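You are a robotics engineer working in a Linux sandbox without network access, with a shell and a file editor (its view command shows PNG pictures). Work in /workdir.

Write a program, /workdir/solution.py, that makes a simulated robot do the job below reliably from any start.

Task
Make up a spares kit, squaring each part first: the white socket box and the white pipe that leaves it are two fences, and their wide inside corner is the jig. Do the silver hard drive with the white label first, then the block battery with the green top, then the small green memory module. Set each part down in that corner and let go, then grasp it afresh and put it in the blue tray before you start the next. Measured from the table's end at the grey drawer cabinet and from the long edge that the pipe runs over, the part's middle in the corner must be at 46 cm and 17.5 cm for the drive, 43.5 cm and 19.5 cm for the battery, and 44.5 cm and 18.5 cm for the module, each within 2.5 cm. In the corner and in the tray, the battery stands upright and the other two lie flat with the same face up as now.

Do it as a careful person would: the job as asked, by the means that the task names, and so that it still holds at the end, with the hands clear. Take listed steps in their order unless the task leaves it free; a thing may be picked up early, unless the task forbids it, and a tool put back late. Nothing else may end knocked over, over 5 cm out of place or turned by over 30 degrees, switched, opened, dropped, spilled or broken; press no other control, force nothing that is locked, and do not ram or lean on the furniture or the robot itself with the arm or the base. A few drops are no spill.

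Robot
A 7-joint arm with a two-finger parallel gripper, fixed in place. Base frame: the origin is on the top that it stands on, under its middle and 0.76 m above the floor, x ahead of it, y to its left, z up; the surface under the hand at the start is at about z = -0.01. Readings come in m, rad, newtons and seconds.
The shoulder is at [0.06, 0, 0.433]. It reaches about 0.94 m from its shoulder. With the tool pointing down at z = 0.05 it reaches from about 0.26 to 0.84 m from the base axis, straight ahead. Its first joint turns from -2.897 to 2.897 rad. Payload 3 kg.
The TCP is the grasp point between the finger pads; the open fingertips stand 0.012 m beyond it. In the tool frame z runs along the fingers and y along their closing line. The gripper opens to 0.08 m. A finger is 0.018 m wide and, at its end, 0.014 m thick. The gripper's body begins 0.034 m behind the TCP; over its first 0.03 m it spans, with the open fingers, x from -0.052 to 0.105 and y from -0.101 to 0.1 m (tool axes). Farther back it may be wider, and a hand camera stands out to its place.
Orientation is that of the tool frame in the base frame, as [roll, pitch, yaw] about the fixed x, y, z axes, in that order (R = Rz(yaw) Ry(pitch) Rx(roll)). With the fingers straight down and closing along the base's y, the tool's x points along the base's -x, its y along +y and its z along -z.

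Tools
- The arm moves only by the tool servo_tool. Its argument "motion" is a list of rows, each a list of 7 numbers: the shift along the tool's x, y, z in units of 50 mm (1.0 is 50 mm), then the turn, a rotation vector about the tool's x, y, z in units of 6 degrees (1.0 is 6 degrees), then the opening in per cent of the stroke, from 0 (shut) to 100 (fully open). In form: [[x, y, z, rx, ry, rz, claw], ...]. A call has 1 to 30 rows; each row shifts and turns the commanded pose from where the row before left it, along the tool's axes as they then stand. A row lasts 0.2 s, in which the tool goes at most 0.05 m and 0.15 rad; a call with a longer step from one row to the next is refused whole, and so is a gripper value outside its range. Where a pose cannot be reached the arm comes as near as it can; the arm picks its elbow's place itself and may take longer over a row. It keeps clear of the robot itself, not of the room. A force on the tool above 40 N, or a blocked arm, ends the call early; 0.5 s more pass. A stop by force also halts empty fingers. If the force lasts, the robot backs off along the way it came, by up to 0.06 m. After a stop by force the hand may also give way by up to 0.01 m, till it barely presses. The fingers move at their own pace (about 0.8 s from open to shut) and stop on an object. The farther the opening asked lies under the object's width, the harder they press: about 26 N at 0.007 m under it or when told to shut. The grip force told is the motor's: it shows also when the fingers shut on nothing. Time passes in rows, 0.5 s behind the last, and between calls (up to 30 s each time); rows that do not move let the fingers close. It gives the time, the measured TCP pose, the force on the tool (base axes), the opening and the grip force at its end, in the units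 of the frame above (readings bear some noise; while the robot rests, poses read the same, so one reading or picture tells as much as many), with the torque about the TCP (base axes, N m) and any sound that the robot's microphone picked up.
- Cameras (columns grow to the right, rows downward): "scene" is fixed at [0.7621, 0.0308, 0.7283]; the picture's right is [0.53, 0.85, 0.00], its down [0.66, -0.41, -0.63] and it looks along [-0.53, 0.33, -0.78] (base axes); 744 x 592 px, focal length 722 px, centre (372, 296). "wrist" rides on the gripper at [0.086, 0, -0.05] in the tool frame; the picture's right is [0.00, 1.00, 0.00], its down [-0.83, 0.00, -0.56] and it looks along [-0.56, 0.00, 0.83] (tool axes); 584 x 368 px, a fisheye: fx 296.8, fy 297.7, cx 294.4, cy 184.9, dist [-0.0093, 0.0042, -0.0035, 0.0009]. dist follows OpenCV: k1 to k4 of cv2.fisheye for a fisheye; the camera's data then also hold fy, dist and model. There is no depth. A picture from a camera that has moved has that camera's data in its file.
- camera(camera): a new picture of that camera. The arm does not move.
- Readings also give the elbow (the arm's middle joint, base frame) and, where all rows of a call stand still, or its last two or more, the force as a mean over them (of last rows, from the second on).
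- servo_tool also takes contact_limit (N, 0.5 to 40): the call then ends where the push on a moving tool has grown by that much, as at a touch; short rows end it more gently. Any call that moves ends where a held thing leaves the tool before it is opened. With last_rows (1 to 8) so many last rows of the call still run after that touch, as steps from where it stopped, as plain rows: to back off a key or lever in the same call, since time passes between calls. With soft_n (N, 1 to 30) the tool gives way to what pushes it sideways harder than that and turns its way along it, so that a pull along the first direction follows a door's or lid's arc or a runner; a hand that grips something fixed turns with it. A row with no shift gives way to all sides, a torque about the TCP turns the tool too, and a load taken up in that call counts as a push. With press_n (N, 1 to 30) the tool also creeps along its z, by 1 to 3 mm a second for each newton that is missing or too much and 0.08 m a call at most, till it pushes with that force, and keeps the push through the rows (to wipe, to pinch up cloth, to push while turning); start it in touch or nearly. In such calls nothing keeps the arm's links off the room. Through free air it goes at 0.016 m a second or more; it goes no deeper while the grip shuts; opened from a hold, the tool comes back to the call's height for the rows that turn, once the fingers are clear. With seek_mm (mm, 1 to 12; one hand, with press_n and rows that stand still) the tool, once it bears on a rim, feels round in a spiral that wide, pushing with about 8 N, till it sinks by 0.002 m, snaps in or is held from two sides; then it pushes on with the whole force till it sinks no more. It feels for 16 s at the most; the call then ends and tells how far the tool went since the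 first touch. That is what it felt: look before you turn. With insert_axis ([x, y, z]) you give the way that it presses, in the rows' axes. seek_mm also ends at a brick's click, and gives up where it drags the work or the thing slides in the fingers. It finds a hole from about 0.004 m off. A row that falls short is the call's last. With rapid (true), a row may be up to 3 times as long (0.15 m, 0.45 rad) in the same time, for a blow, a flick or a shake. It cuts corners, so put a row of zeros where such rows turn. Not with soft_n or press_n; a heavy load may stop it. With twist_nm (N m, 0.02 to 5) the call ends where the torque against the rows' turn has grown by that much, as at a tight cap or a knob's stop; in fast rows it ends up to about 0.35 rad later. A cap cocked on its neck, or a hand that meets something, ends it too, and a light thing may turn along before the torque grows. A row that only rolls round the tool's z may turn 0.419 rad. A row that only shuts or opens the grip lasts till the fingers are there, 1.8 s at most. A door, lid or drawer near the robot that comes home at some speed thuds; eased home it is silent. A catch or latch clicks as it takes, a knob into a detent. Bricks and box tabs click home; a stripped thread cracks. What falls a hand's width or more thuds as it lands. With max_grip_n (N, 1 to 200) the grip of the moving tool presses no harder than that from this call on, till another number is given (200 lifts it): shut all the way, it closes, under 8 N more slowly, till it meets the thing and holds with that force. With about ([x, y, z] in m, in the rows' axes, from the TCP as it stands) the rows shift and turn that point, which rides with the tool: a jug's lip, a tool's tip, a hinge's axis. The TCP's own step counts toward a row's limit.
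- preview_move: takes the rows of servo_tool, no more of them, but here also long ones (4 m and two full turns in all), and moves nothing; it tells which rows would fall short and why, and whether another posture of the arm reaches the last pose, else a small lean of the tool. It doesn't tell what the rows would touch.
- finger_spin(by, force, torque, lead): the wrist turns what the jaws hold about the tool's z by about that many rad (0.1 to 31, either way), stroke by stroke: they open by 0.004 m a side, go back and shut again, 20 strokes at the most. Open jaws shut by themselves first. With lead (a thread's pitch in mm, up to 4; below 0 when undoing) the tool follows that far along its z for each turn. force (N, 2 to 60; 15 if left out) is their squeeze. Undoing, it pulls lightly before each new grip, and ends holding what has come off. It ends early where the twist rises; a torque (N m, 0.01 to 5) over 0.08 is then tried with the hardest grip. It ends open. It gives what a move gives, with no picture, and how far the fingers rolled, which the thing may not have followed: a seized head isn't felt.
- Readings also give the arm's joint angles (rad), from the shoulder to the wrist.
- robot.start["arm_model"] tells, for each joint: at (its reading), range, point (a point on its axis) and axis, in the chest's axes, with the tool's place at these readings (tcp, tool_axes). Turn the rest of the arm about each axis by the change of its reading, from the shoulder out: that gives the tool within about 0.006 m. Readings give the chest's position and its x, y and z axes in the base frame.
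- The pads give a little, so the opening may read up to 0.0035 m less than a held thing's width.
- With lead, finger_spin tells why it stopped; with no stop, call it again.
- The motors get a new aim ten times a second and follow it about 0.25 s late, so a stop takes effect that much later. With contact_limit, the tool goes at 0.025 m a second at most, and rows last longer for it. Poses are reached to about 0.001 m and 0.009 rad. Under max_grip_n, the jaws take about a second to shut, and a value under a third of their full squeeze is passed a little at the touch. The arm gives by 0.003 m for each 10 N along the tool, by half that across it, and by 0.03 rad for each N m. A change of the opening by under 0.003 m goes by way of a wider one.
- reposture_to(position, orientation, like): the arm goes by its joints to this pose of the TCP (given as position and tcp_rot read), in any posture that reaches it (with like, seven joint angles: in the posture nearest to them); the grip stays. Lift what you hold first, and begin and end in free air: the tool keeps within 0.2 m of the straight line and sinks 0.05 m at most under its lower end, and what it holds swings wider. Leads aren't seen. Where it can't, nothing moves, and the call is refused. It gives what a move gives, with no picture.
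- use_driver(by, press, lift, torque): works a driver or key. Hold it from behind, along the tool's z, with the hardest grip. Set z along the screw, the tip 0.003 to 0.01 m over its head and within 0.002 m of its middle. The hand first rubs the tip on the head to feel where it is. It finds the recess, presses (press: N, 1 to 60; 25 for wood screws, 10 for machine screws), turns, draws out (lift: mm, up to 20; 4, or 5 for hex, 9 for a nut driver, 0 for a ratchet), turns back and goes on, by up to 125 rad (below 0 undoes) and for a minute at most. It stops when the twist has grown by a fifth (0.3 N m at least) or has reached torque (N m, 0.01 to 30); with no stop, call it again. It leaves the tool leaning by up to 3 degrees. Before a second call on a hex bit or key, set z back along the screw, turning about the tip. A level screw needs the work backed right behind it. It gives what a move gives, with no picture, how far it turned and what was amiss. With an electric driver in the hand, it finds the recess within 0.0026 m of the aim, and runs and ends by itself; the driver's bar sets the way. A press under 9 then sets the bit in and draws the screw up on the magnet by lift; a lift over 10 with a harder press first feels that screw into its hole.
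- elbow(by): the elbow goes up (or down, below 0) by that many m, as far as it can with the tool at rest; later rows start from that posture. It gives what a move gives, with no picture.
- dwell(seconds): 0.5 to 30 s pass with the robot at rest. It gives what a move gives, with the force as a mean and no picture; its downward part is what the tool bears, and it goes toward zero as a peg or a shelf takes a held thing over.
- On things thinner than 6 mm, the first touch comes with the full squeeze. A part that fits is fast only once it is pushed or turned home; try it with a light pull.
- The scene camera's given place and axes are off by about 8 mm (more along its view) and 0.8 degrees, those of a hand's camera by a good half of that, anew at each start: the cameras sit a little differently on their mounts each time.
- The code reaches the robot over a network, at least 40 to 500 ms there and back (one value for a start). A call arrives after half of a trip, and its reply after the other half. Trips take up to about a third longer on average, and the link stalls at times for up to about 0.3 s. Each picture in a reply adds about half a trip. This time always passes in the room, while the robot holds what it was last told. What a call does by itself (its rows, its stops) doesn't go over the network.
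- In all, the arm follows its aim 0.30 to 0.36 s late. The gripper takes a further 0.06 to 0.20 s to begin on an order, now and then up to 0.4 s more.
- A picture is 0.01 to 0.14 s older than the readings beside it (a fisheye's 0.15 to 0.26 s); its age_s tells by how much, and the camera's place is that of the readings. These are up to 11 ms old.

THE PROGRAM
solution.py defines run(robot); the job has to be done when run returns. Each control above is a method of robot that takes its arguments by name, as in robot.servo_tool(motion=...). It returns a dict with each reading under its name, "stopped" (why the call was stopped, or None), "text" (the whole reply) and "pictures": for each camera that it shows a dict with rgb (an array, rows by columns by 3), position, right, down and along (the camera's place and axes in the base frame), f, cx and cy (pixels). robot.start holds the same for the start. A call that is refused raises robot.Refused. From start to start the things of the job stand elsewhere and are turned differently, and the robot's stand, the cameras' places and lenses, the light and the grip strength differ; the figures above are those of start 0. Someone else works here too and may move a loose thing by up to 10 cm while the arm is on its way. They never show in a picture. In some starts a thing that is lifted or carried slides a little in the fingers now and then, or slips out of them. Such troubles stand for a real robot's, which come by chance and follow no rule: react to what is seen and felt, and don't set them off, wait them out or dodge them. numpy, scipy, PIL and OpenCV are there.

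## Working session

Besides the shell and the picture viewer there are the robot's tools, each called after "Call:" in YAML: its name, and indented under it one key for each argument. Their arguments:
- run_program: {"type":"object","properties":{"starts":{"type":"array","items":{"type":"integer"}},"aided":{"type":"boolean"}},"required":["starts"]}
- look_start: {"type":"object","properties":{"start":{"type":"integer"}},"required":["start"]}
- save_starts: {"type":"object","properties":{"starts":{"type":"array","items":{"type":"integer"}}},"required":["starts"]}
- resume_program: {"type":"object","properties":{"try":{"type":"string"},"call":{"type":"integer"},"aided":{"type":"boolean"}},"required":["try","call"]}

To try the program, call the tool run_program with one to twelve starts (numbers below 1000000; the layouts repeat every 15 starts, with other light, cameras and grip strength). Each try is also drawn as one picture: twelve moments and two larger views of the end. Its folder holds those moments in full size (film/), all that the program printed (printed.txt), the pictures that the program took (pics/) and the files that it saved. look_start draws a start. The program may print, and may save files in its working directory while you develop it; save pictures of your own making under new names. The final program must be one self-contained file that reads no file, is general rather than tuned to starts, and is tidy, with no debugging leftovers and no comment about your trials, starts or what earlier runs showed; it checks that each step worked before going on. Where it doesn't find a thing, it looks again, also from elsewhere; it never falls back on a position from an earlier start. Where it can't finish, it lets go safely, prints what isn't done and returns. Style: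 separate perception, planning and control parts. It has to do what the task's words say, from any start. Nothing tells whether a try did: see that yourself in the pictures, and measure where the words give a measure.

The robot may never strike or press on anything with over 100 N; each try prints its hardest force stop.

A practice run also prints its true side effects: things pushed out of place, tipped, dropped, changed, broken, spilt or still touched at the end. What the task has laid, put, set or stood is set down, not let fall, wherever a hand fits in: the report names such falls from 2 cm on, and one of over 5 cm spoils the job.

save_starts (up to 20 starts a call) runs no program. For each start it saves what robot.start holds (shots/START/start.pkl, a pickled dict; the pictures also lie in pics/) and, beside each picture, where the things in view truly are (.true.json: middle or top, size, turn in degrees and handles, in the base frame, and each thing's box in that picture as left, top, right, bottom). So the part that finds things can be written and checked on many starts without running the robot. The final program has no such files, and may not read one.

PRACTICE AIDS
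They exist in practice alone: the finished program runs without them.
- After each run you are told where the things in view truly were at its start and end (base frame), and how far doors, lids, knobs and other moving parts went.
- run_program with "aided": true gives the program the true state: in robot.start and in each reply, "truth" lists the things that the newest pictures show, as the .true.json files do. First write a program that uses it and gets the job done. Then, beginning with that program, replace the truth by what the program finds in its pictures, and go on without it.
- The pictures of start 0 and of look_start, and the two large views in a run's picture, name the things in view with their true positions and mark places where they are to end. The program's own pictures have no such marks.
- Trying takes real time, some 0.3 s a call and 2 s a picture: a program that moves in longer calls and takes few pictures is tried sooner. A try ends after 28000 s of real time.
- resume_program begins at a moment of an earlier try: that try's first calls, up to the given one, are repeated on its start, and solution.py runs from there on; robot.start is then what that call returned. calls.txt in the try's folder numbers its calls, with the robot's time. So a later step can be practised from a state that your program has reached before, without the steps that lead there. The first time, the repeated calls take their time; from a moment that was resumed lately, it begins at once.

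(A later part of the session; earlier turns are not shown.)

```bash
cd /workdir && sed -n 183,400p src/b_perception.py
```

```text
def solve(misfit, count, reach):
    """The small step in `count` unknowns that best removes a misfit, outliers aside."""
    return least_squares(lambda step: np.r_[misfit(step), 20 * step], np.zeros(count),
                         loss="cauchy", f_scale=reach / 4, x_scale=0.01, max_nfev=12).x


def nudged(pose, x, y, yaw, z=0.0, pitch=0.0, roll=0.0):
    """A pose shifted along, and turned on the spot about, the base's axes."""
    place = place_of(pose)
    return frame(place + (x, y, z), yaw, pitch, roll) @ shifted(pose, -place)


def fit(views, sighting, free=False, reaches=(7, 4, 3)):
    """Lay a sighting's outline on the pictures; it keeps its height and tilt unless `free`.

    One more unknown is the swell by which blur and exposure shift all edges alike.
    """
    turn = 2 / sighting.form.size[0]
    scale = np.array([1, 1, turn, 1, turn, turn][:6 if free else 3])
    for reach in reaches:
        pose = sighting.pose
        outlines = [Outline(view, sighting, reach) for view in views]

        def misfit(step):
            moved, swell = nudged(pose, *(step[1:] * scale)), MOST_SWELL * np.tanh(50 * step[0])
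            return np.concatenate([outline.misfit(moved) for outline in outlines]) + swell

        step = solve(misfit, 1 + len(scale), reach)
        visible = max(sum(outline.visible for outline in outlines), 25)
        sighting = Sighting(sighting.form, nudged(pose, *(step[1:] * scale)),
                            (np.abs(misfit(step)) < 1).sum() / visible)
    return sighting


def merit(views, sighting):
    """Outline and colours in one figure, by which sightings of any form compare."""
    return sighting.quality ** 2 * likeness(views, sighting) ** (1 / len(sighting.form.patches))


def best_of(views, sightings):
    """The most convincing of some sightings; None if none convinces."""
    clear = [seen for seen in sightings
             if seen.quality > CLEAR_SIGHT and merit(views, seen) > LEAST_MERIT]
    return max(clear, key=lambda seen: merit(views, seen), default=None)


def lies_over(pose, thing):
    """Whether a pose's origin is within the footprint of a thing's main solid."""
    local, body = place_of(relative(thing.pose, pose))[:2], thing.form.solids[0][:, :2]
    return bool(np.all((body.min(0) < local) & (local < body.max(0))))


def bedded(sighting, tray):
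    """A sighting laid level on what is under it: the tray's floor or the table."""
    floor = tray.pose[2, 3] + TRAY_FLOOR * lies_over(sighting.pose, tray)
    return replace(sighting, pose=frame((*sighting.pose[:2, 3], floor), yaw_of(sighting.pose)))


def search_areas(views, form, areas, height):
    """Rough sightings at one height, from each of some areas (centre, radius)."""
    return [guess for centre, radius in areas
            for guess in search(views, form, (*centre[:2], height), radius)]


def find_resting(views, form, areas, tray):
    """A form that rests level on the table or in the tray, or None."""
    guesses = search_areas(views, form, areas, tray.pose[2, 3])
    return best_of(views, [fit(views, bedded(guess, tray)) for guess in guesses])


def find_bottle(views, centre):
    """The spray bottle, or None. Only its outline tells which way it is turned."""
    fits = [fit(views, Sighting(BOTTLE, pose), reaches=WIDE_REACHES)
            for guess in search(views, BOTTLE, centre, SEARCH_RADIUS, 1)
            if likeness(views, guess) > 0.75
            for pose in guess.pose @ frame(yaw=np.arange(4) * 45 * DEG)]
    return max(fits, key=lambda seen: seen.quality, default=None)


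def find_astray(views, part, areas, tray):
    """A part that may also have tipped over, lean or lie on something else, or None."""
    table = tray.pose[2, 3]
    guesses = [guess for form in (part.form, *part.fallen) for height in (0, 0.012, 0.025, 0.04)
               for guess in search_areas(views, form, areas, table + height)]
    fits = [fit(views, guess, True, WIDE_REACHES) for guess in guesses]
    seen = best_of(views, [one for one in fits if -0.006 < one.pose[2, 3] - table < 0.055])
    if seen is None:
        return None
    level = fit(views, bedded(seen, tray))
    return level if level.quality > seen.quality - 0.12 else seen


def studs_ahead(views, lying):
    """A lying battery's sighting, turned if need be so that its x points to its studs."""
    length, width, height = lying.form.size
    end = sheet(length / 2, length / 2 + 0.002, -0.4 * width, 0.4 * width,
                np.linspace(0.1, 0.9, 9) * height, 0.002)
    poses = lying.pose @ frame(yaw=[0, np.pi])
    shine = consensus(views, "pale", apply(poses, end)).mean(1)
    return replace(lying, pose=poses[shine.argmax()])


def calibrate(views, things, mount):
    """Adjust the hand camera's mount, and the things on the table, till all views agree.

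    The things keep their heights. The views are updated.
    """
    def adjust(step):
        new_mount = mount @ frame(step[:3], *step[3:6])
        for view in views:
            view.pose = view.given @ new_mount
        return new_mount, [replace(thing, pose=nudged(thing.pose, *move))
                           for thing, move in zip(things, step[6:].reshape(-1, 3))]

    def misfit(step):
        return np.concatenate([outline.misfit(thing.pose)
                               for thing, own in zip(adjust(step)[1], outlines) for outline in own])

    unknowns = 6 + 3 * len(things)
    adjust(np.zeros(unknowns))
    for reach in (20, *WIDE_REACHES):
        outlines = [[Outline(view, thing, reach) for view in views] for thing in things]
        mount, things = adjust(solve(misfit, unknowns, reach))
    return mount, things


def on_table(points, border=0.02):
    """Whether points in the jig's frame lie over the table, short of its border."""
    measures = points[..., :2] + JIG_ON_TABLE
    return np.all((measures > border) & (measures < TABLE_SIZE - border), axis=-1)


def clutter_heights(views, jig, known):
    """Heights of unknown things over FIELD; what too few views show counts as taken.

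    A point in the air is empty if some view sees the cloth or a known thing through it.
    """
    inside = on_table(FIELD)
    ground, heights = FIELD[inside], np.zeros(inside.sum())
    backdrops = [np.maximum(view.layers["cloth"], view.cover(known, 2)) for view in views]
    for height in np.arange(0.002, CLUTTER_HEIGHT, 0.005):
        left, witnesses = np.arange(len(ground)), np.zeros(len(ground))
        for view, backdrop in zip(views, backdrops):
            points, eye = ground[left] + height * UP, place_of(relative(jig.pose, view.pose))
            behind = eye + (points - eye) * eye[2] / (eye[2] - height)
            vote = view.read(backdrop, view.project(apply(jig.pose, points)))
            witnesses[left] += np.isfinite(vote)
            left = left[np.isnan(vote) | ((vote < 0.5) & on_table(behind))]
        grounded = heights[left] > height - 0.005
        heights[left[grounded | (witnesses[left] >= 3)]] = height + 0.003
    field = np.zeros(inside.shape, np.float32)
    field[inside] = heights
    return field


@dataclass
class Scene:
    """All that is known of the table."""
    jig: Sighting
    tray: Sighting
    parts: dict         # Part: Sighting, for those that were seen
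    bystanders: dict    # Form: Sighting
    clutter: np.ndarray = None

    def things(self):
        return [self.jig, self.tray, *self.parts.values(), *self.bystanders.values()]

    def clear_clutter(self, seen):
        """Take a newly recognised thing out of the clutter."""
        local = apply(relative(seen.pose, self.jig.pose), FIELD)[..., :2]
        self.clutter[(np.abs(local) < np.divide(seen.form.size[:2], 2) + 0.015).all(-1)] = 0

    def rests_well(self, part):
        seen = self.parts.get(part)
        return seen is not None and seen.form is part.form and tilt_of(seen.pose) < 6 * DEG

    def in_jig(self, part):
        local = relative(self.jig.pose, self.parts[part].pose)
        miss = np.linalg.norm(place_of(local)[:2] + JIG_ON_TABLE - part.middle)
        square = abs(wrap(yaw_of(local), np.pi / 2)) < 5 * DEG
        return self.rests_well(part) and square and miss < MIDDLE_TOLERANCE - 0.003

    def in_tray(self, part):
        if not self.rests_well(part):
            return False
        local = relative(self.tray.pose, self.parts[part].pose)
        extent = np.abs(apply(local, part.form.solids[0])[:, :2]).max(0)
        return np.all(extent < TRAY_ROOM + 0.006) and local[2, 3] < TRAY_FLOOR + 0.003


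def read_scene(views, jig, centre, left_at, bystanders):
    """The scene in some views. Earlier `bystanders` are kept unless they are seen anew.

    Parts are sought all round `centre`, and more keenly round the poses in `left_at`.
    """
    centre = np.array([*centre[:2], jig.pose[2, 3]])
    tray = best_of(views, [fit(views, guess, reaches=WIDE_REACHES)
                           for guess in search(views, TRAY, centre, SEARCH_RADIUS)])
    if tray is None:
        raise Setback("the tray is not in sight")

    def find(form, pose):
        areas = (centre, SEARCH_RADIUS), (place_of(pose), STRAY_RADIUS)
        return find_resting(views, form, areas, tray)

    parts = {part: find(part.form, left_at.get(part, frame(centre))) for part in PARTS}
    others = find(OTHER_BATTERY, frame(centre)), find_bottle(views, centre)
    scene = Scene(jig, tray, {part: seen for part, seen in parts.items() if seen},
                  bystanders | {seen.form: seen for seen in others if seen})
    known = [solid for thing in scene.things() for solid in thing.solids()]
    return replace(scene, clutter=clutter_heights(views, jig, [STAND, *known]))
```

```bash
cd /workdir && cat src/c_planning.py
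```

```text
# ======================================================================================
# Planning
# ======================================================================================

SHOULDER = np.array([0.06, 0.0, 0.433])
UPPER_ARM, FOREARM, ELBOW_OFFSET = 0.316, 0.384, 0.0825
WRIST_OFFSET, HAND_LENGTH = 0.088, 0.207
MID_SPIN = 45 * DEG     # the middle of the last joint's range, as a heading of the hand
STANDOFF = 0.06         # height over a grip at which the hand stops to look
PLAY = 0.01             # how much wider than a part the fingers open
DRAG_OPENING = 0.002

# Points on the hand (tapering body, camera, flange) and under the wrist, a little too low.
HAND_BODY = np.concatenate(
    [sheet(1.3 * y * y - 0.033, 0.033 - 1.3 * y * y, y, y, 0.0315, 0.012)
     for y in np.linspace(-0.101, 0.101, 21)]
    + [sheet(-0.108, 0.052, -0.023, 0.023, 0.0315, 0.012),
       sheet(-0.05, 0.05, -0.05, 0.05, (0.1, 0.16), 0.025)])
WRIST_BODY = sheet(-0.15, 0.05, -0.06, 0.1, -0.06, 0.025)

# (margin, cost) for anything that stands within that margin.
FINGER_MARGINS = ((0.016, 0.3), (0.01, 0.7), (0.006, 2.0), (0.002, np.inf))
BODY_MARGINS = ((0.046, 0.3), (0.026, 0.7), (0.016, 2.0), (0.006, 8.0), (0.004, np.inf))


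def azimuth_of(place):
    return np.arctan2(place[..., 1] - SHOULDER[1], place[..., 0] - SHOULDER[0])


def wrist_of(hand):
    """Level frame at the top of the hand, with x pointing away from the shoulder."""
    top = place_of(hand) + HAND_LENGTH * hand[..., :3, 2]
    return frame(top, azimuth_of(top))


def side_lean(hand):
    """Angle by which the hand leans out of the arm's upright plane."""
    return np.abs(np.arcsin((wrist_of(hand)[..., :3, 1] * hand[..., :3, 2]).sum(-1).clip(-1, 1)))


def posture(hand):
    """Joint angles for a hand pose with the arm in an upright plane, and whether they do."""
    wrist = wrist_of(hand)
    local, offset = relative(wrist, hand), place_of(wrist) - SHOULDER
    lean = np.arctan2(local[..., 0, 2], local[..., 2, 2])
    spin = MID_SPIN + wrap(yaw_of(frame(pitch=-lean) @ local) - MID_SPIN)
    out = np.hypot(offset[..., 0], offset[..., 1]) - WRIST_OFFSET * np.cos(lean)
    up = offset[..., 2] + WRIST_OFFSET * np.sin(lean)
    span, slope = np.hypot(out, up), np.arctan2(out, up)

    def splay(link, other_link):
        a, b = np.hypot(link, ELBOW_OFFSET), np.hypot(other_link, ELBOW_OFFSET)
        cosine = (a * a + span * span - b * b) / (2 * a * span)
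        return np.arccos(np.clip(cosine, -1, 1)) + np.arctan2(ELBOW_OFFSET, link)

    upper, fore = slope - splay(UPPER_ARM, FOREARM), slope + splay(FOREARM, UPPER_ARM)
    bend = np.pi - fore + lean
    joints = np.broadcast_arrays(yaw_of(wrist), upper, 0, fore - upper, 0, bend, -spin)
    feasible = ((side_lean(hand) < 21 * DEG) & (0.217 < span) & (span < 0.705) & (bend > -0.5)
                & (np.abs(joints[0]) < 2.8) & (np.abs(spin - MID_SPIN) < 155 * DEG))
    return np.stack(joints, -1), feasible


def finger_points(gap):
    """Points on the downward faces of the fingers."""
    return np.concatenate([underside(solid, 0.005) for solid in finger_solids(gap)])


def underside(solid, step):
    low, high = solid.min(0), solid.max(0)
    return sheet(low[0], high[0], low[1], high[1], low[2], step)


def filling(form, step=0.005):
    """Points on the bottom and the top of a form."""
    bottom = underside(form.solids[0], step)
    return np.r_[bottom, bottom + form.size[2] * UP]


def hover(hand):
    return shifted(hand, STANDOFF * UP)


class Terrain:
    """Height map of all in a scene that the hand has to keep clear of, but for one part."""
    CELL = FIELD_CELL / 2

    def __init__(self, scene, without=None):
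        self.from_base = np.linalg.inv(scene.jig.pose @ frame(FIELD[0, 0]))
        heights = cv2.resize(scene.clutter, None, fx=2, fy=2, interpolation=cv2.INTER_NEAREST)
        solids = [apply(thing.pose, solid) for thing in scene.things()
                  if thing is not scene.parts.get(without) for solid in thing.form.bulk]
        for solid in [STAND, *solids]:
            local = apply(self.from_base, solid)
            footprint = cv2.convexHull(np.round(local[:, 1::-1] / self.CELL).astype(np.int32))
            stamp = cv2.fillConvexPoly(np.zeros_like(heights), footprint, local[:, 2].max())
            heights = np.maximum(heights, stamp)
        self.widened = {0: heights}

    def clearances(self, points, margin=0.0):
        """Heights of points over the highest thing within `margin` of each."""
        if margin not in self.widened:
            reach = int(margin / self.CELL + 0.01)
            disc = np.hypot(*np.ogrid[-reach:reach + 1, -reach:reach + 1]) < reach + 0.5
            self.widened[margin] = cv2.dilate(self.widened[0], disc.astype(np.uint8))
        heights, local = self.widened[margin], apply(self.from_base, points)
        cells = np.clip((local[..., :2] / self.CELL + 0.5).astype(int), 0, len(heights) - 1)
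        return local[..., 2] - heights[cells[..., 0], cells[..., 1]]

    def lack(self, poses, shape, margin, headroom):
        """For each pose of a shape, how far it has to rise to have that headroom."""
        return np.maximum(headroom - self.clearances(apply(poses, shape), margin).min(-1), 0)

    def crowding(self, poses, shape, margins=FINGER_MARGINS):
        """For each pose of a shape, a cost for how near things stand; infinite at a touch."""
        costs, near = np.zeros(len(poses)), np.arange(len(poses))
        for margin, cost in margins:
            clearances = self.clearances(apply(poses[near], shape), margin)
            near = near[clearances.min(1) < -0.001]
            costs[near] = cost
        return costs

    def hindrance(self, hands, gap):
        """For each hand pose, a cost for coming down to it; infinite if that cannot be."""
        joints, feasible = posture(hands)
        costs = np.where(feasible & posture(hover(hands))[1],
                         0.04 * (joints[:, 6] + MID_SPIN) ** 2 + 10 * side_lean(hands), np.inf)
        for poses, shape, margins in ((hands, finger_points(gap), FINGER_MARGINS),
                                      (hands, HAND_BODY, BODY_MARGINS),
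                                      (wrist_of(hands), WRIST_BODY, BODY_MARGINS)):
            left = np.isfinite(costs)
            costs[left] += self.crowding(poses[left], shape, margins)
        return costs


@dataclass
class Grip:
    hand: np.ndarray    # where the hand takes hold
    held: np.ndarray    # the part's pose in the hand's frame, once the pads have squared it
    width: float
    opening: float
    bite: float         # how far the fingertips reach down the part's sides
    cost: float


def grips_on(seen):
    """Ways to take a part by two opposite sides, with the closing line level."""
    length, width, height = seen.form.size
    bites = np.unique(np.clip(np.r_[height + 0.008, height * np.array([1, 0.75, 0.55, 0.4])],
                              0.002, 0.033))
    for quarter, offset, pitch, bite in itertools.product(
            range(4), (0, 0.12, -0.12, 0.24, -0.24, 0.34, -0.34),
            np.array([0, -8, 8, -20, 20]) * DEG, bites):
        along, across = (width, length) if quarter % 2 else (length, width)
        if across + PLAY > STROKE + 0.001:
            continue
        seat = frame(yaw=quarter * np.pi / 2) @ frame((offset * along, 0, height))
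        pose = seen.pose @ seat
        heading, slope = np.arctan2(pose[1, 0], pose[0, 0]), -np.arcsin(pose[2, 0])
        tip = FINGERTIP * np.cos(pitch) + 0.009 * abs(np.sin(pitch))
        sag = abs(pose[2, 1]) * across / 2
        hand = frame(place_of(pose) + (tip - bite - sag) * UP, heading, pitch)
        held = relative(hand, frame(place_of(pose), heading, slope) @ np.linalg.inv(seat))
        cost = (6 * abs(offset) + 10 * offset ** 2 + abs(pitch) * (10 + 0.03 / bite)
                + 60 * (across - width) + (bite < bites[-1])
                + 10 * max(0, 1 - bite / min(height, bites[-1])))
        yield Grip(hand, held, across, across + PLAY, bite, cost)


def rated_grips(terrain, seen):
    """The grips on a part, the best first, with what stands round it counted in."""
    grips = list(grips_on(seen))
    for opening in {grip.opening for grip in grips}:
        alike = [grip for grip in grips if grip.opening == opening]
        costs = terrain.hindrance(np.array([grip.hand for grip in alike]), opening)
        for grip, cost in zip(alike, costs):
            grip.cost += cost
    return sorted(grips, key=lambda grip: grip.cost)


def plan_transfer(terrain, seen, places, costs):
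    """The best grip on a part together with the best of the places for it."""
    costs = costs + terrain.crowding(places, filling(seen.form))
    places, costs = places[np.isfinite(costs)], costs[np.isfinite(costs)]
    best, least = None, np.inf
    for grip in rated_grips(terrain, seen):
        hopeful = np.flatnonzero(grip.cost + costs < least)
        if not len(hopeful):
            break
        hands = places[hopeful] @ np.linalg.inv(grip.held)
        totals = grip.cost + costs[hopeful] + terrain.hindrance(hands, grip.opening)
        if totals.min() < least:
            best, least = (grip, places[hopeful[totals.argmin()]]), totals.min()
    if best is None:
        raise Cramped("there is no room for the hand at the part or at its place")
    return best


def arrangements(spots, yaws):
    """Poses at every spot with every heading."""
    return frame(spots[:, None], yaws).reshape(-1, 4, 4)


def departure(form, poses, slots):
    """A cost for how far poses of a form are from their slots, in place and in heading."""
    turn = np.abs(np.sin(yaw_of(poses) - yaw_of(slots)))
    return 120 * (distance(poses, slots) + (form.size[0] - form.size[1]) * turn)


def jig_places(scene, part):
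    """Poses square to the fences and close to the part's given middle, with their costs."""
    middle = np.r_[part.middle - JIG_ON_TABLE, 0]
    local = arrangements(middle + sheet(-0.018, 0.018, -0.018, 0.018, 0, 0.002),
                         np.arange(4) * np.pi / 2)
    local = local[distance(local, frame(middle)) < 0.7 * MIDDLE_TOLERANCE]
    along_pipe = frame(place_of(local), np.pi / 2)      # then both long sides can be gripped
    return scene.jig.pose @ local, (6 * (distance(local, frame(middle)) / MIDDLE_TOLERANCE) ** 2
                                    + 2 * departure(part.form, local, along_pipe))


def tray_slot(scene, part):
    """The part's slot in the packing that best suits the hand and what is in the tray."""
    mirrored = np.concatenate([PACKINGS * (x, y, 1) for x in (1, -1) for y in (1, -1)])
    slots = scene.tray.pose @ frame(mirrored * (1, 1, 0) + TRAY_FLOOR * UP, mirrored[..., 2])
    terrain, costs = Terrain(scene, part), np.zeros(len(slots))
    for other, own in zip(PARTS, slots.swapaxes(0, 1)):
        if scene.in_tray(other):
            costs += 10 * departure(other.form, scene.parts[other].pose, own)
        else:
            costs += [min(rated_grips(terrain, Sighting(other.form, slot))[0].cost, 30)
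                      for slot in own]
    return slots[costs.argmin(), PARTS.index(part)]


def tray_places(scene, part):
    """Poses on the tray's floor; those near the part's slot cost least."""
    local = arrangements(sheet(-0.08, 0.08, -0.052, 0.052, TRAY_FLOOR, 0.004),
                         np.arange(4) * np.pi / 2)
    extent = np.abs(apply(local, part.form.solids[0])[..., :2]).max(1)
    places = scene.tray.pose @ local[(extent < TRAY_ROOM).all(1)]
    return places, departure(part.form, places, tray_slot(scene, part))


def spare_places(scene, part):
    """Poses on the free table at which a leaning or fallen part rests as it should.

    At a higher cost, a fallen one may also lie there, turned so that it is easy to stand up.
    """
    seen, spots, terrain = scene.parts[part], FIELD[::8, ::8], Terrain(scene, part)
    length, _, height = seen.form.size
    spots = apply(scene.jig.pose, spots[on_table(spots, 0.08)])
    spots = spots[terrain.clearances(spots, 0.03 + length / 2) > -0.001]
    places = arrangements(spots, np.arange(24) * 15 * DEG)
    costs = 10 * distance(places, seen.pose)
    if seen.form is part.form:
        return places, costs
    # It is let go a little short of upright, which keeps the hand's back off the table.
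    upright = (places @ frame(0.001 * UP, pitch=8 * DEG)
               @ frame((height / 2, 0, length / 2), pitch=-np.pi / 2))
    slanted_hands = places @ frame((0.01, 0, 0.016), np.pi, -20 * DEG)
    return (np.r_[upright, places],
            np.r_[costs, costs + 25 + terrain.hindrance(slanted_hands, STROKE / 2)])


def plan_drag(scene, part):
    """Where to press on a hemmed-in part, and the shift that brings it into the open."""
    terrain, seen = Terrain(scene, part), scene.parts[part]
    length, width, height = seen.form.size
    shifts = sheet(-0.08, 0.08, -0.08, 0.08, 0, 0.008)
    shifts = shifts[np.linalg.norm(shifts, axis=1) > 0.015]
    core = filling(seen.form) * (1 - 0.008 / length, 1 - 0.008 / width, 1)
    swept = shifted(seen.pose, np.linspace(0, shifts, 9)[1:])
    ends = shifted(bedded(seen, scene.tray).pose, shifts)
    grasps = [terrain.hindrance(ends @ frame(FINGERTIP * UP, yaw), width + PLAY)
              for yaw in (0, np.pi)]
    costs = (20 * np.linalg.norm(shifts, axis=1) + np.minimum(np.min(grasps, axis=0), 20)
             + 3000 * terrain.lack(swept, core, 0, 0).max(0))
    spots = apply(seen.pose, sheet(-length / 4, length / 4, 0, 0, height, length / 8))
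    presses = arrangements(spots + FINGERTIP * UP, np.arange(24) * 15 * DEG)
    press_costs = terrain.hindrance(presses, DRAG_OPENING) + 200 * distance(presses, seen.pose)
    for shift in shifts[costs.argsort()[:20]]:
        totals = press_costs + terrain.hindrance(shifted(presses, shift), DRAG_OPENING)
        if np.isfinite(totals.min()):
            return presses[totals.argmin()], shift
    raise Setback(f"there is no way to get at the {part.name}")


def touch_pose(scene):
    """A hand pose on a free piece of the table in the jig's corner."""
    hands = scene.jig.pose @ frame(sheet(0.08, 0.18, -0.09, -0.17, FINGERTIP, 0.02), np.pi / 2)
    return hands[Terrain(scene).hindrance(hands, STROKE).argmin()]


def lookouts(centre, height, turn=0.0):
    """Hand poses from which the camera sees a place on the table from all sides."""
    yaws = azimuth_of(centre) + turn + np.array([-80, -15, 50, 115, 180]) * DEG
    hands = frame(centre + height * UP, yaws) @ frame((0.085 - 0.5 * height, 0, 0))
    for hand in hands:
        outward = wrist_of(hand)[:3, 0]
        options = shifted(hand, np.outer(sorted(np.arange(-0.2, 0.2, 0.02), key=abs), outward))
        yield from options[posture(options)[1]][:1]


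def coordinates(hand):
    """x, y, z, heading and pitch; the heading is wound as the last joint can follow it."""
    middle = yaw_of(wrist_of(hand)) + MID_SPIN
    return np.r_[place_of(hand), middle + wrap(yaw_of(hand) - middle), -np.arcsin(hand[2, 0])]


def hand_at(where):
    return frame(where[..., :3], where[..., 3], where[..., 4])


def effort(a, b):
    """Length of the move between two sets of coordinates, its turns included."""
    return np.linalg.norm((b - a) * (1, 1, 0.6, 0.05, 0.3), axis=-1)


def plan_route(terrain, start, goal, load, headroom, margin=0.006, hop=0.08):
    """Waypoints from over `start` to over `goal`, low and round tall things where that pays.

    `load` holds points on the fingers and on what they carry, in the hand's frame. Waypoints
    are at most `hop` apart, so that a move by the joints stays close to the line.
    """
    a, b = coordinates(start), coordinates(goal)
    vias = np.array([a + (b - a) * (0.5, 0.5, rise, turn, rise) + (dx, dy, 0, 0, 0)
                     for dx, dy, _ in sheet(-0.16, 0.16, -0.16, 0.16, 0, 0.04)
                     for rise in (0, 0.5, 1) for turn in (0, 0.5, 1)])
    lengths = effort(a, vias) + effort(vias, b)
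    best, least = None, np.inf
    for rank, index in enumerate(lengths.argsort()):
        if lengths[index] >= least:
            break
        corners = [a, vias[index], b] if rank else [a, b]
        knots = np.concatenate([[a]] + [np.linspace(p, q, int(effort(p, q) / hop) + 2)[1:]
                                        for p, q in zip(corners, corners[1:])])
        hands = hand_at(np.linspace(knots[:-1], knots[1:], 7, axis=1))
        wrists = wrist_of(hands)
        needed = np.max([terrain.lack(hands, load, margin, headroom),
                         terrain.lack(hands, HAND_BODY, margin, 0.01),
                         terrain.lack(wrists, WRIST_BODY, margin, 0.01)], axis=(0, 2))
        wanted = np.sum([terrain.lack(hands, load.mean(0)[None], 0.026, headroom) * 4,
                         terrain.lack(hands, load, 0.016, headroom),
                         terrain.lack(hands, HAND_BODY, 0.016, 0),
                         terrain.lack(hands, HAND_BODY, 0.046, 0),
                         terrain.lack(wrists, WRIST_BODY, 0.026, 0)], axis=0).mean(1)
        lift = np.maximum(np.r_[needed, 0], np.r_[0, needed])
        cost = effort(knots[:-1], knots[1:]) @ (1 + 20 * (needed + wanted)) + 10 * lift.max()
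        knots[:, 2] += lift
        if cost < least and posture(hand_at(knots[1:]))[1].all():
            best, least = hand_at(knots), cost
    if best is None:
        raise Setback("the arm finds no way there")
    return best
```

```bash
cd /workdir && cat src/d_control.py src/e_job.py
```

```text
# ======================================================================================
# Control
# ======================================================================================

ROW_SHIFT, ROW_TURN, MOST_ROWS = 0.05, 6 * DEG, 30      # units and limit of servo_tool


class Arm:
    """The robot's controls in terms of the hand's frame."""

    def __init__(self, robot):
        self.robot = robot
        self.mount = np.eye(4)      # correction of the hand camera's given pose
        self.pause()
        self.opening = self.gap

    def _note(self, reply):
        """Keep a reply's readings; returns why the call ended early, if it did."""
        roll, pitch, yaw = reply["tcp_rot"]
        self.pose = frame(reply["position"], yaw, pitch, roll) @ HAND_TO_TOOL
        self.gap = reply["finger_gap"]
        return reply["stopped"]

    def _servo(self, steps, **guard):
        claw = np.clip(100 * self.opening / STROKE, 0, 100)
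        rows = np.c_[steps, np.full(len(steps), claw)].tolist()
        for first in range(0, len(rows), MOST_ROWS):
            stop = self._note(self.robot.servo_tool(motion=rows[first:first + MOST_ROWS], **guard))
            if stop:
                return stop
        return None

    def _steps(self, goal, stride):
        """Rows, without the opening, that lead straight to a hand pose."""
        move = relative(self.pose @ HAND_TO_TOOL, goal @ HAND_TO_TOOL)
        turn = Rotation.from_matrix(move[:3, :3]).as_rotvec()
        count = int(max(distance(self.pose, goal) / stride, np.linalg.norm(turn) / 0.1)) + 1
        shifts = Rotation.from_rotvec(np.outer(np.arange(count), -turn / count)).apply(place_of(move))
        return np.c_[shifts / ROW_SHIFT, np.tile(turn / ROW_TURN, (count, 1))] / count

    def pause(self):
        self._note(self.robot.dwell(seconds=0.5))

    def set_opening(self, opening):
        self.opening = opening
        self._servo(np.zeros((3, 6)))

    def shut(self):
        """Close the fingers gently till they meet something, then with all their force."""
        self.opening = 0
        for force in (7, 200):
            self._servo(np.zeros((3, 6)), max_grip_n=force)

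    def glide(self, goal, stride=0.015):
        """Go in a straight line."""
        if stop := self._servo(self._steps(goal, stride)):
            raise Setback(stop)

    def feel(self, goal, stride=0.001, force=3):
        """Creep towards a pose; returns whether a touch ended the move."""
        return bool(self._servo(self._steps(goal, stride), contact_limit=force))

    def drag(self, shift):
        """Press lightly on what the fingertips touch and draw it along."""
        steps = np.r_[np.zeros((4, 6)), self._steps(shifted(self.pose, shift), 0.003)]
        if stop := self._servo(steps, press_n=4):
            raise Setback(stop)

    def move(self, goal):
        """Go by the joints, which keeps the arm upright; straight if that will do or has to."""
        shift = np.linalg.norm((goal - self.pose)[:2, 3])
        if shift < 0.004 and np.abs(goal - self.pose)[:3, :3].max() < 0.05:
            self.glide(goal)
            return
        angles = Rotation.from_matrix((goal @ HAND_TO_TOOL)[:3, :3]).as_euler("xyz")
        try:
            reply = self.robot.reposture_to(position=place_of(goal).tolist(),
                                            orientation=angles.tolist(),
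                                            like=posture(goal)[0].tolist())
        except self.robot.Refused:
            self.glide(goal)
            return
        if stop := self._note(reply):
            raise Setback(stop)

    def look(self, held=()):
        """A view from the hand camera, blind to the fingers and to the solids they hold."""
        self.pause()
        picture = self.robot.camera(camera="wrist")["pictures"]["wrist"]
        return View(picture, self.mount,
                    [apply(self.pose, solid) for solid in (*finger_solids(self.gap), *held)])

    def overview(self):
        return View(self.robot.camera(camera="scene")["pictures"]["scene"])


# ======================================================================================
# The job
# ======================================================================================

SURVEY_HEIGHT = 0.31        # over the table, and over all that stands on it
CLOSE_HEIGHT = 0.15
MOST_ROUNDS = 24


class KitJob:
    """Works in rounds: survey the table, then do what the first unfinished part needs."""

    def __init__(self, robot):
        self.arm = Arm(robot)
        self.scene = None
        self.left_at = {}           # Part: pose at which it was last seen well or let go
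        self.packed = set()         # parts that were squared and then put in the tray
        self.taken_from = None      # hand pose at which the part in the fingers was taken
        self.setbacks = 0           # since a part was last picked up

    def work(self):
        """One round. Returns whether its survey showed the kit complete."""
        if self.scene is None:
            self.get_bearings()
        views = self.survey()
        for part in PARTS:
            if not self.has_stayed(part):
                self.inspect(part, views)
            if not self.scene.in_tray(part):
                self.packed.discard(part)
            if part not in self.packed:
                self.advance(part)
                return False
        return True

    def advance(self, part):
        """Square and pack a part, or first bring it into a state in which that can be done."""
        try:
            if self.scene.rests_well(part):
                self.square_and_pack(part)
            else:
                self.transfer(part, spare_places)
        except Cramped:
            if self.scene.parts[part].form is BATTERY:      # it would tip if it were dragged
                self.transfer(part, spare_places)
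            else:
                self.drag(part)

    def square_and_pack(self, part):
        self.transfer(part, jig_places)
        self.confirm(part)
        if not self.scene.in_jig(part):
            raise Setback(f"the {part.name} does not sit square in the corner")
        self.transfer(part, tray_places)
        self.packed.add(part)

    # ---- Looking ----

    def look_from(self, hands):
        views = []
        for hand in hands:
            self.travel(hand)
            views.append(self.arm.look())
        return views

    def find_workplace(self):
        """A rough place between jig and tray, by the fixed camera or by a sweep of the hand's."""
        if self.setbacks % 2 == 0:
            views = [self.arm.overview()]
        else:
            yaws = azimuth_of(place_of(self.arm.pose)) + np.array([-50, -25, 0, 25, 50]) * DEG
            views = self.look_from(frame(SHOULDER, yaws) @ frame((0.45, 0, 0)))
        found = [guess for form in (JIG, TRAY)
                 for guess in search(views, form, SHOULDER * (1, 1, 0), 0.95, 1)]
        if not found:
            raise Setback("neither the jig nor the tray is in sight")
        return np.mean([place_of(guess.pose) for guess in found], axis=0)

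    def get_bearings(self):
        """Find the jig, feel the table's height and calibrate the hand camera."""
        arm = self.arm
        arm.glide(frame((*arm.pose[:2, 3], SURVEY_HEIGHT + 0.03), yaw_of(arm.pose)))
        centre = self.find_workplace()
        views = self.look_from(lookouts(centre, SURVEY_HEIGHT))
        things = [guess for form in (JIG, TRAY)
                  for guess in search(views, form, centre, SEARCH_RADIUS, 1)]
        if len(things) < 2:
            raise Setback("the jig or the tray is not in sight")
        mount, (jig, _) = calibrate(views, things, np.eye(4))
        if fit(views, jig).quality < CLEAR_SIGHT:
            raise Setback("the jig is not in clear sight")
        scene = read_scene(views, jig, centre, {}, {})

        # So far the table was taken to be at z = 0, and the mount has made up for that.
        spot = shifted(touch_pose(scene), (views[0].given - views[0].pose)[2, 3] * UP)
        views += self.look_from(shifted(spot, np.outer([SURVEY_HEIGHT - 0.02, 0.17, 0.09], UP)))
        blocked = arm.feel(shifted(spot, 0.02 * UP), stride=0.004)
        if blocked or not arm.feel(shifted(spot, -0.025 * UP)):
            raise Setback("the table is not felt where it was seen")
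        rise = (arm.pose[2, 3] - FINGERTIP) * UP
        arm.glide(hover(arm.pose))
        things = [replace(thing, pose=shifted(thing.pose, rise))
                  for thing in (scene.jig, scene.tray, *scene.parts.values())]
        mount = relative(views[0].given, shifted(views[0].given @ mount, rise))
        arm.mount, (jig, *_) = calibrate(views, things, mount)
        self.scene = read_scene(views, jig, centre, {}, {})
        self.left_at = {part: seen.pose for part, seen in self.scene.parts.items()
                        if seen.quality > 0.7}

    def survey(self):
        """Read the scene afresh; each setback changes where it is viewed from."""
        scene = self.scene
        centre = np.mean([place_of(thing.pose) for thing in scene.things()], axis=0)
        focus = (centre, place_of(scene.jig.pose), place_of(scene.tray.pose))[self.setbacks // 2 % 3]
        turn = (0, 15 * DEG, -20 * DEG)[self.setbacks % 3]
        views = self.look_from(lookouts(focus, SURVEY_HEIGHT, turn))
        self.scene = read_scene(views, scene.jig, centre, self.left_at, scene.bystanders)
        return views

    def has_stayed(self, part):
        return (part in self.scene.parts and part in self.left_at
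                and distance(self.scene.parts[part].pose, self.left_at[part]) < 0.006)

    def inspect(self, part, views):
        """Take a close look at a part that the survey did not show where it was left."""
        scene = self.scene
        centre = (place_of(scene.jig.pose) + place_of(scene.tray.pose)) / 2
        last = self.left_at.get(part, frame(centre))
        areas = (centre, SEARCH_RADIUS), (place_of(last), STRAY_RADIUS)
        rough = find_astray(views, part, areas, scene.tray)
        for pose in [last] if rough is None else [rough.pose, last]:
            spot = np.r_[pose[:2, 3], centre[2]]
            views = self.look_from(lookouts(spot, CLOSE_HEIGHT))
            if seen := find_astray(views, part, [(spot, STRAY_RADIUS)], scene.tray):
                break
        else:
            raise Setback(f"the {part.name} is not in sight")
        scene.parts[part] = seen if seen.form is part.form else studs_ahead(views, seen)
        scene.clear_clutter(seen)
        self.left_at[part] = seen.pose

    def confirm(self, part):
        """Check from where the hand hovers that a part is where it is thought to be."""
        views = [self.arm.look()]
        seen = fit(views, self.scene.parts[part], reaches=WIDE_REACHES)
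        if merit(views, seen) < 0.12:
            raise Setback(f"the {part.name} is not where it was")
        self.scene.parts[part] = seen
        return seen

    # ---- Moving ----

    def travel(self, goal):
        """Take the empty hand to a pose, or over it where things stand close.

        Till the scene is known, the hand keeps above all things and goes straight.
        """
        route = [goal]
        if self.scene is not None:
            route = plan_route(Terrain(self.scene), self.arm.pose, goal, finger_points(STROKE),
                               headroom=0.02, margin=0.026, hop=0.16)
        self.follow(route)

    def aim(self, part, hand):
        """Hover over a hand pose planned for a part; returns it as set right by a look."""
        planned = self.scene.parts[part].pose
        self.travel(hover(hand))
        self.follow([hover(hand)])
        return self.confirm(part).pose @ relative(planned, hand)

    def follow(self, route):
        for waypoint in route:
            if np.abs(waypoint - self.arm.pose).max() > 0.002:
                self.arm.move(waypoint)

    def transfer(self, part, places):
        """Pick a part up, set it down at the best of some places and let go."""
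        terrain, seen = Terrain(self.scene, part), self.scene.parts[part]
        grip, place = plan_transfer(terrain, seen, *places(self.scene, part))
        goal = place @ np.linalg.inv(grip.held)
        load = np.r_[finger_points(grip.width), apply(grip.held, filling(seen.form, 0.008))]
        self.pick_up(self.aim(part, grip.hand), grip)
        try:
            self.follow(plan_route(terrain, self.arm.pose, goal, load, 0.012 + 0.6 * grip.bite))
            if lies_over(place, self.scene.tray):
                self.confirm_tray([apply(grip.held, solid) for solid in seen.form.solids])
            self.set_down(goal, grip)
        except Setback:
            self.left_at[part] = self.arm.pose
            raise
        self.scene.parts[part], self.left_at[part] = replace(seen, pose=place), place

    def confirm_tray(self, held):
        if agreement([self.arm.look(held)], self.scene.tray) < 0.8:
            raise Setback("the tray is not where it was")

    def pick_up(self, hand, grip):
        arm = self.arm
        arm.opening = grip.opening
        arm.glide(hover(hand))
        blocked = arm.feel(shifted(hand, (grip.bite + 0.008) * UP), stride=0.004)
        if not blocked:
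            arm.feel(shifted(hand, -0.003 * UP))
        if arm.pose[2, 3] > hand[2, 3] + max(0.003, grip.bite / 2):
            self.withdraw()
            raise Cramped("the fingers met something on the way down")
        arm.shut()
        if abs(arm.gap - grip.width) > 0.005:
            arm.set_opening(grip.opening)
            raise Setback("the fingers did not close on the part")
        self.taken_from, self.setbacks = arm.pose, 0

    def set_down(self, goal, grip):
        """Lower the part till it is felt to rest, which is early if it slid in the fingers."""
        arm = self.arm
        leeway = 0.004 + grip.bite
        touched = (arm.pose[2, 3] > goal[2, 3] + leeway + 0.008
                   and arm.feel(shifted(goal, (leeway + 0.004) * UP), stride=0.003))
        touched = touched or arm.feel(shifted(goal, -0.008 * UP))
        if arm.gap < grip.width - 0.005:
            raise Setback("the part slipped out of the fingers")
        if not touched or arm.pose[2, 3] > goal[2, 3] + leeway:
            raise Setback("the part does not come to rest at its place")
        self.release()

    def release(self):
        arm = self.arm
        arm.set_opening(min(arm.gap + PLAY, STROKE))
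        self.taken_from = None
        self.withdraw()

    def withdraw(self):
        self.arm.glide(hover(self.arm.pose), stride=0.01)
        self.arm.set_opening(STROKE)

    def drag(self, part):
        """Draw a hemmed-in part into the open with the fingertips."""
        arm = self.arm
        hand, shift = plan_drag(self.scene, part)
        hand = self.aim(part, hand)
        arm.set_opening(DRAG_OPENING)
        blocked = arm.feel(shifted(hand, 0.015 * UP), stride=0.004)
        if blocked or not arm.feel(shifted(hand, -0.008 * UP)):
            raise Setback(f"the {part.name} is not felt where it was seen")
        arm.drag(shift)
        self.left_at[part] = shifted(self.scene.parts[part].pose, shift)
        self.withdraw()

    def free_the_hand(self):
        """After a setback: put back what is still held, then lift the hand and open it."""
        arm, home = self.arm, self.taken_from
        if home is None or arm.gap < 0.005:
            self.taken_from = None
            arm.feel(hover(arm.pose), stride=0.005, force=20)
            arm.set_opening(STROKE)
            return
        load = sheet(-0.06, 0.06, -0.05, 0.05, -0.04, 0.008)
        try:
            self.follow(plan_route(Terrain(self.scene), arm.pose, home, load, 0.005))
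        finally:
            arm.feel(shifted(arm.pose, (home[2, 3] - 0.005 - arm.pose[2, 3]) * UP))
            self.release()


def run(robot):
    job = KitJob(robot)
    for _ in range(MOST_ROUNDS):
        try:
            if job.work():
                print("The kit is complete: all three parts were squared and are in the tray.")
                return
        except (Setback, robot.Refused) as setback:
            print(f"Setback: {setback}")
            job.setbacks += 1
            with contextlib.suppress(Setback, robot.Refused):
                job.free_the_hand()
    missing = [part.name for part in PARTS if part not in job.packed]
    print("Not done:", ", ".join(missing) or "the final check of the tray")
```

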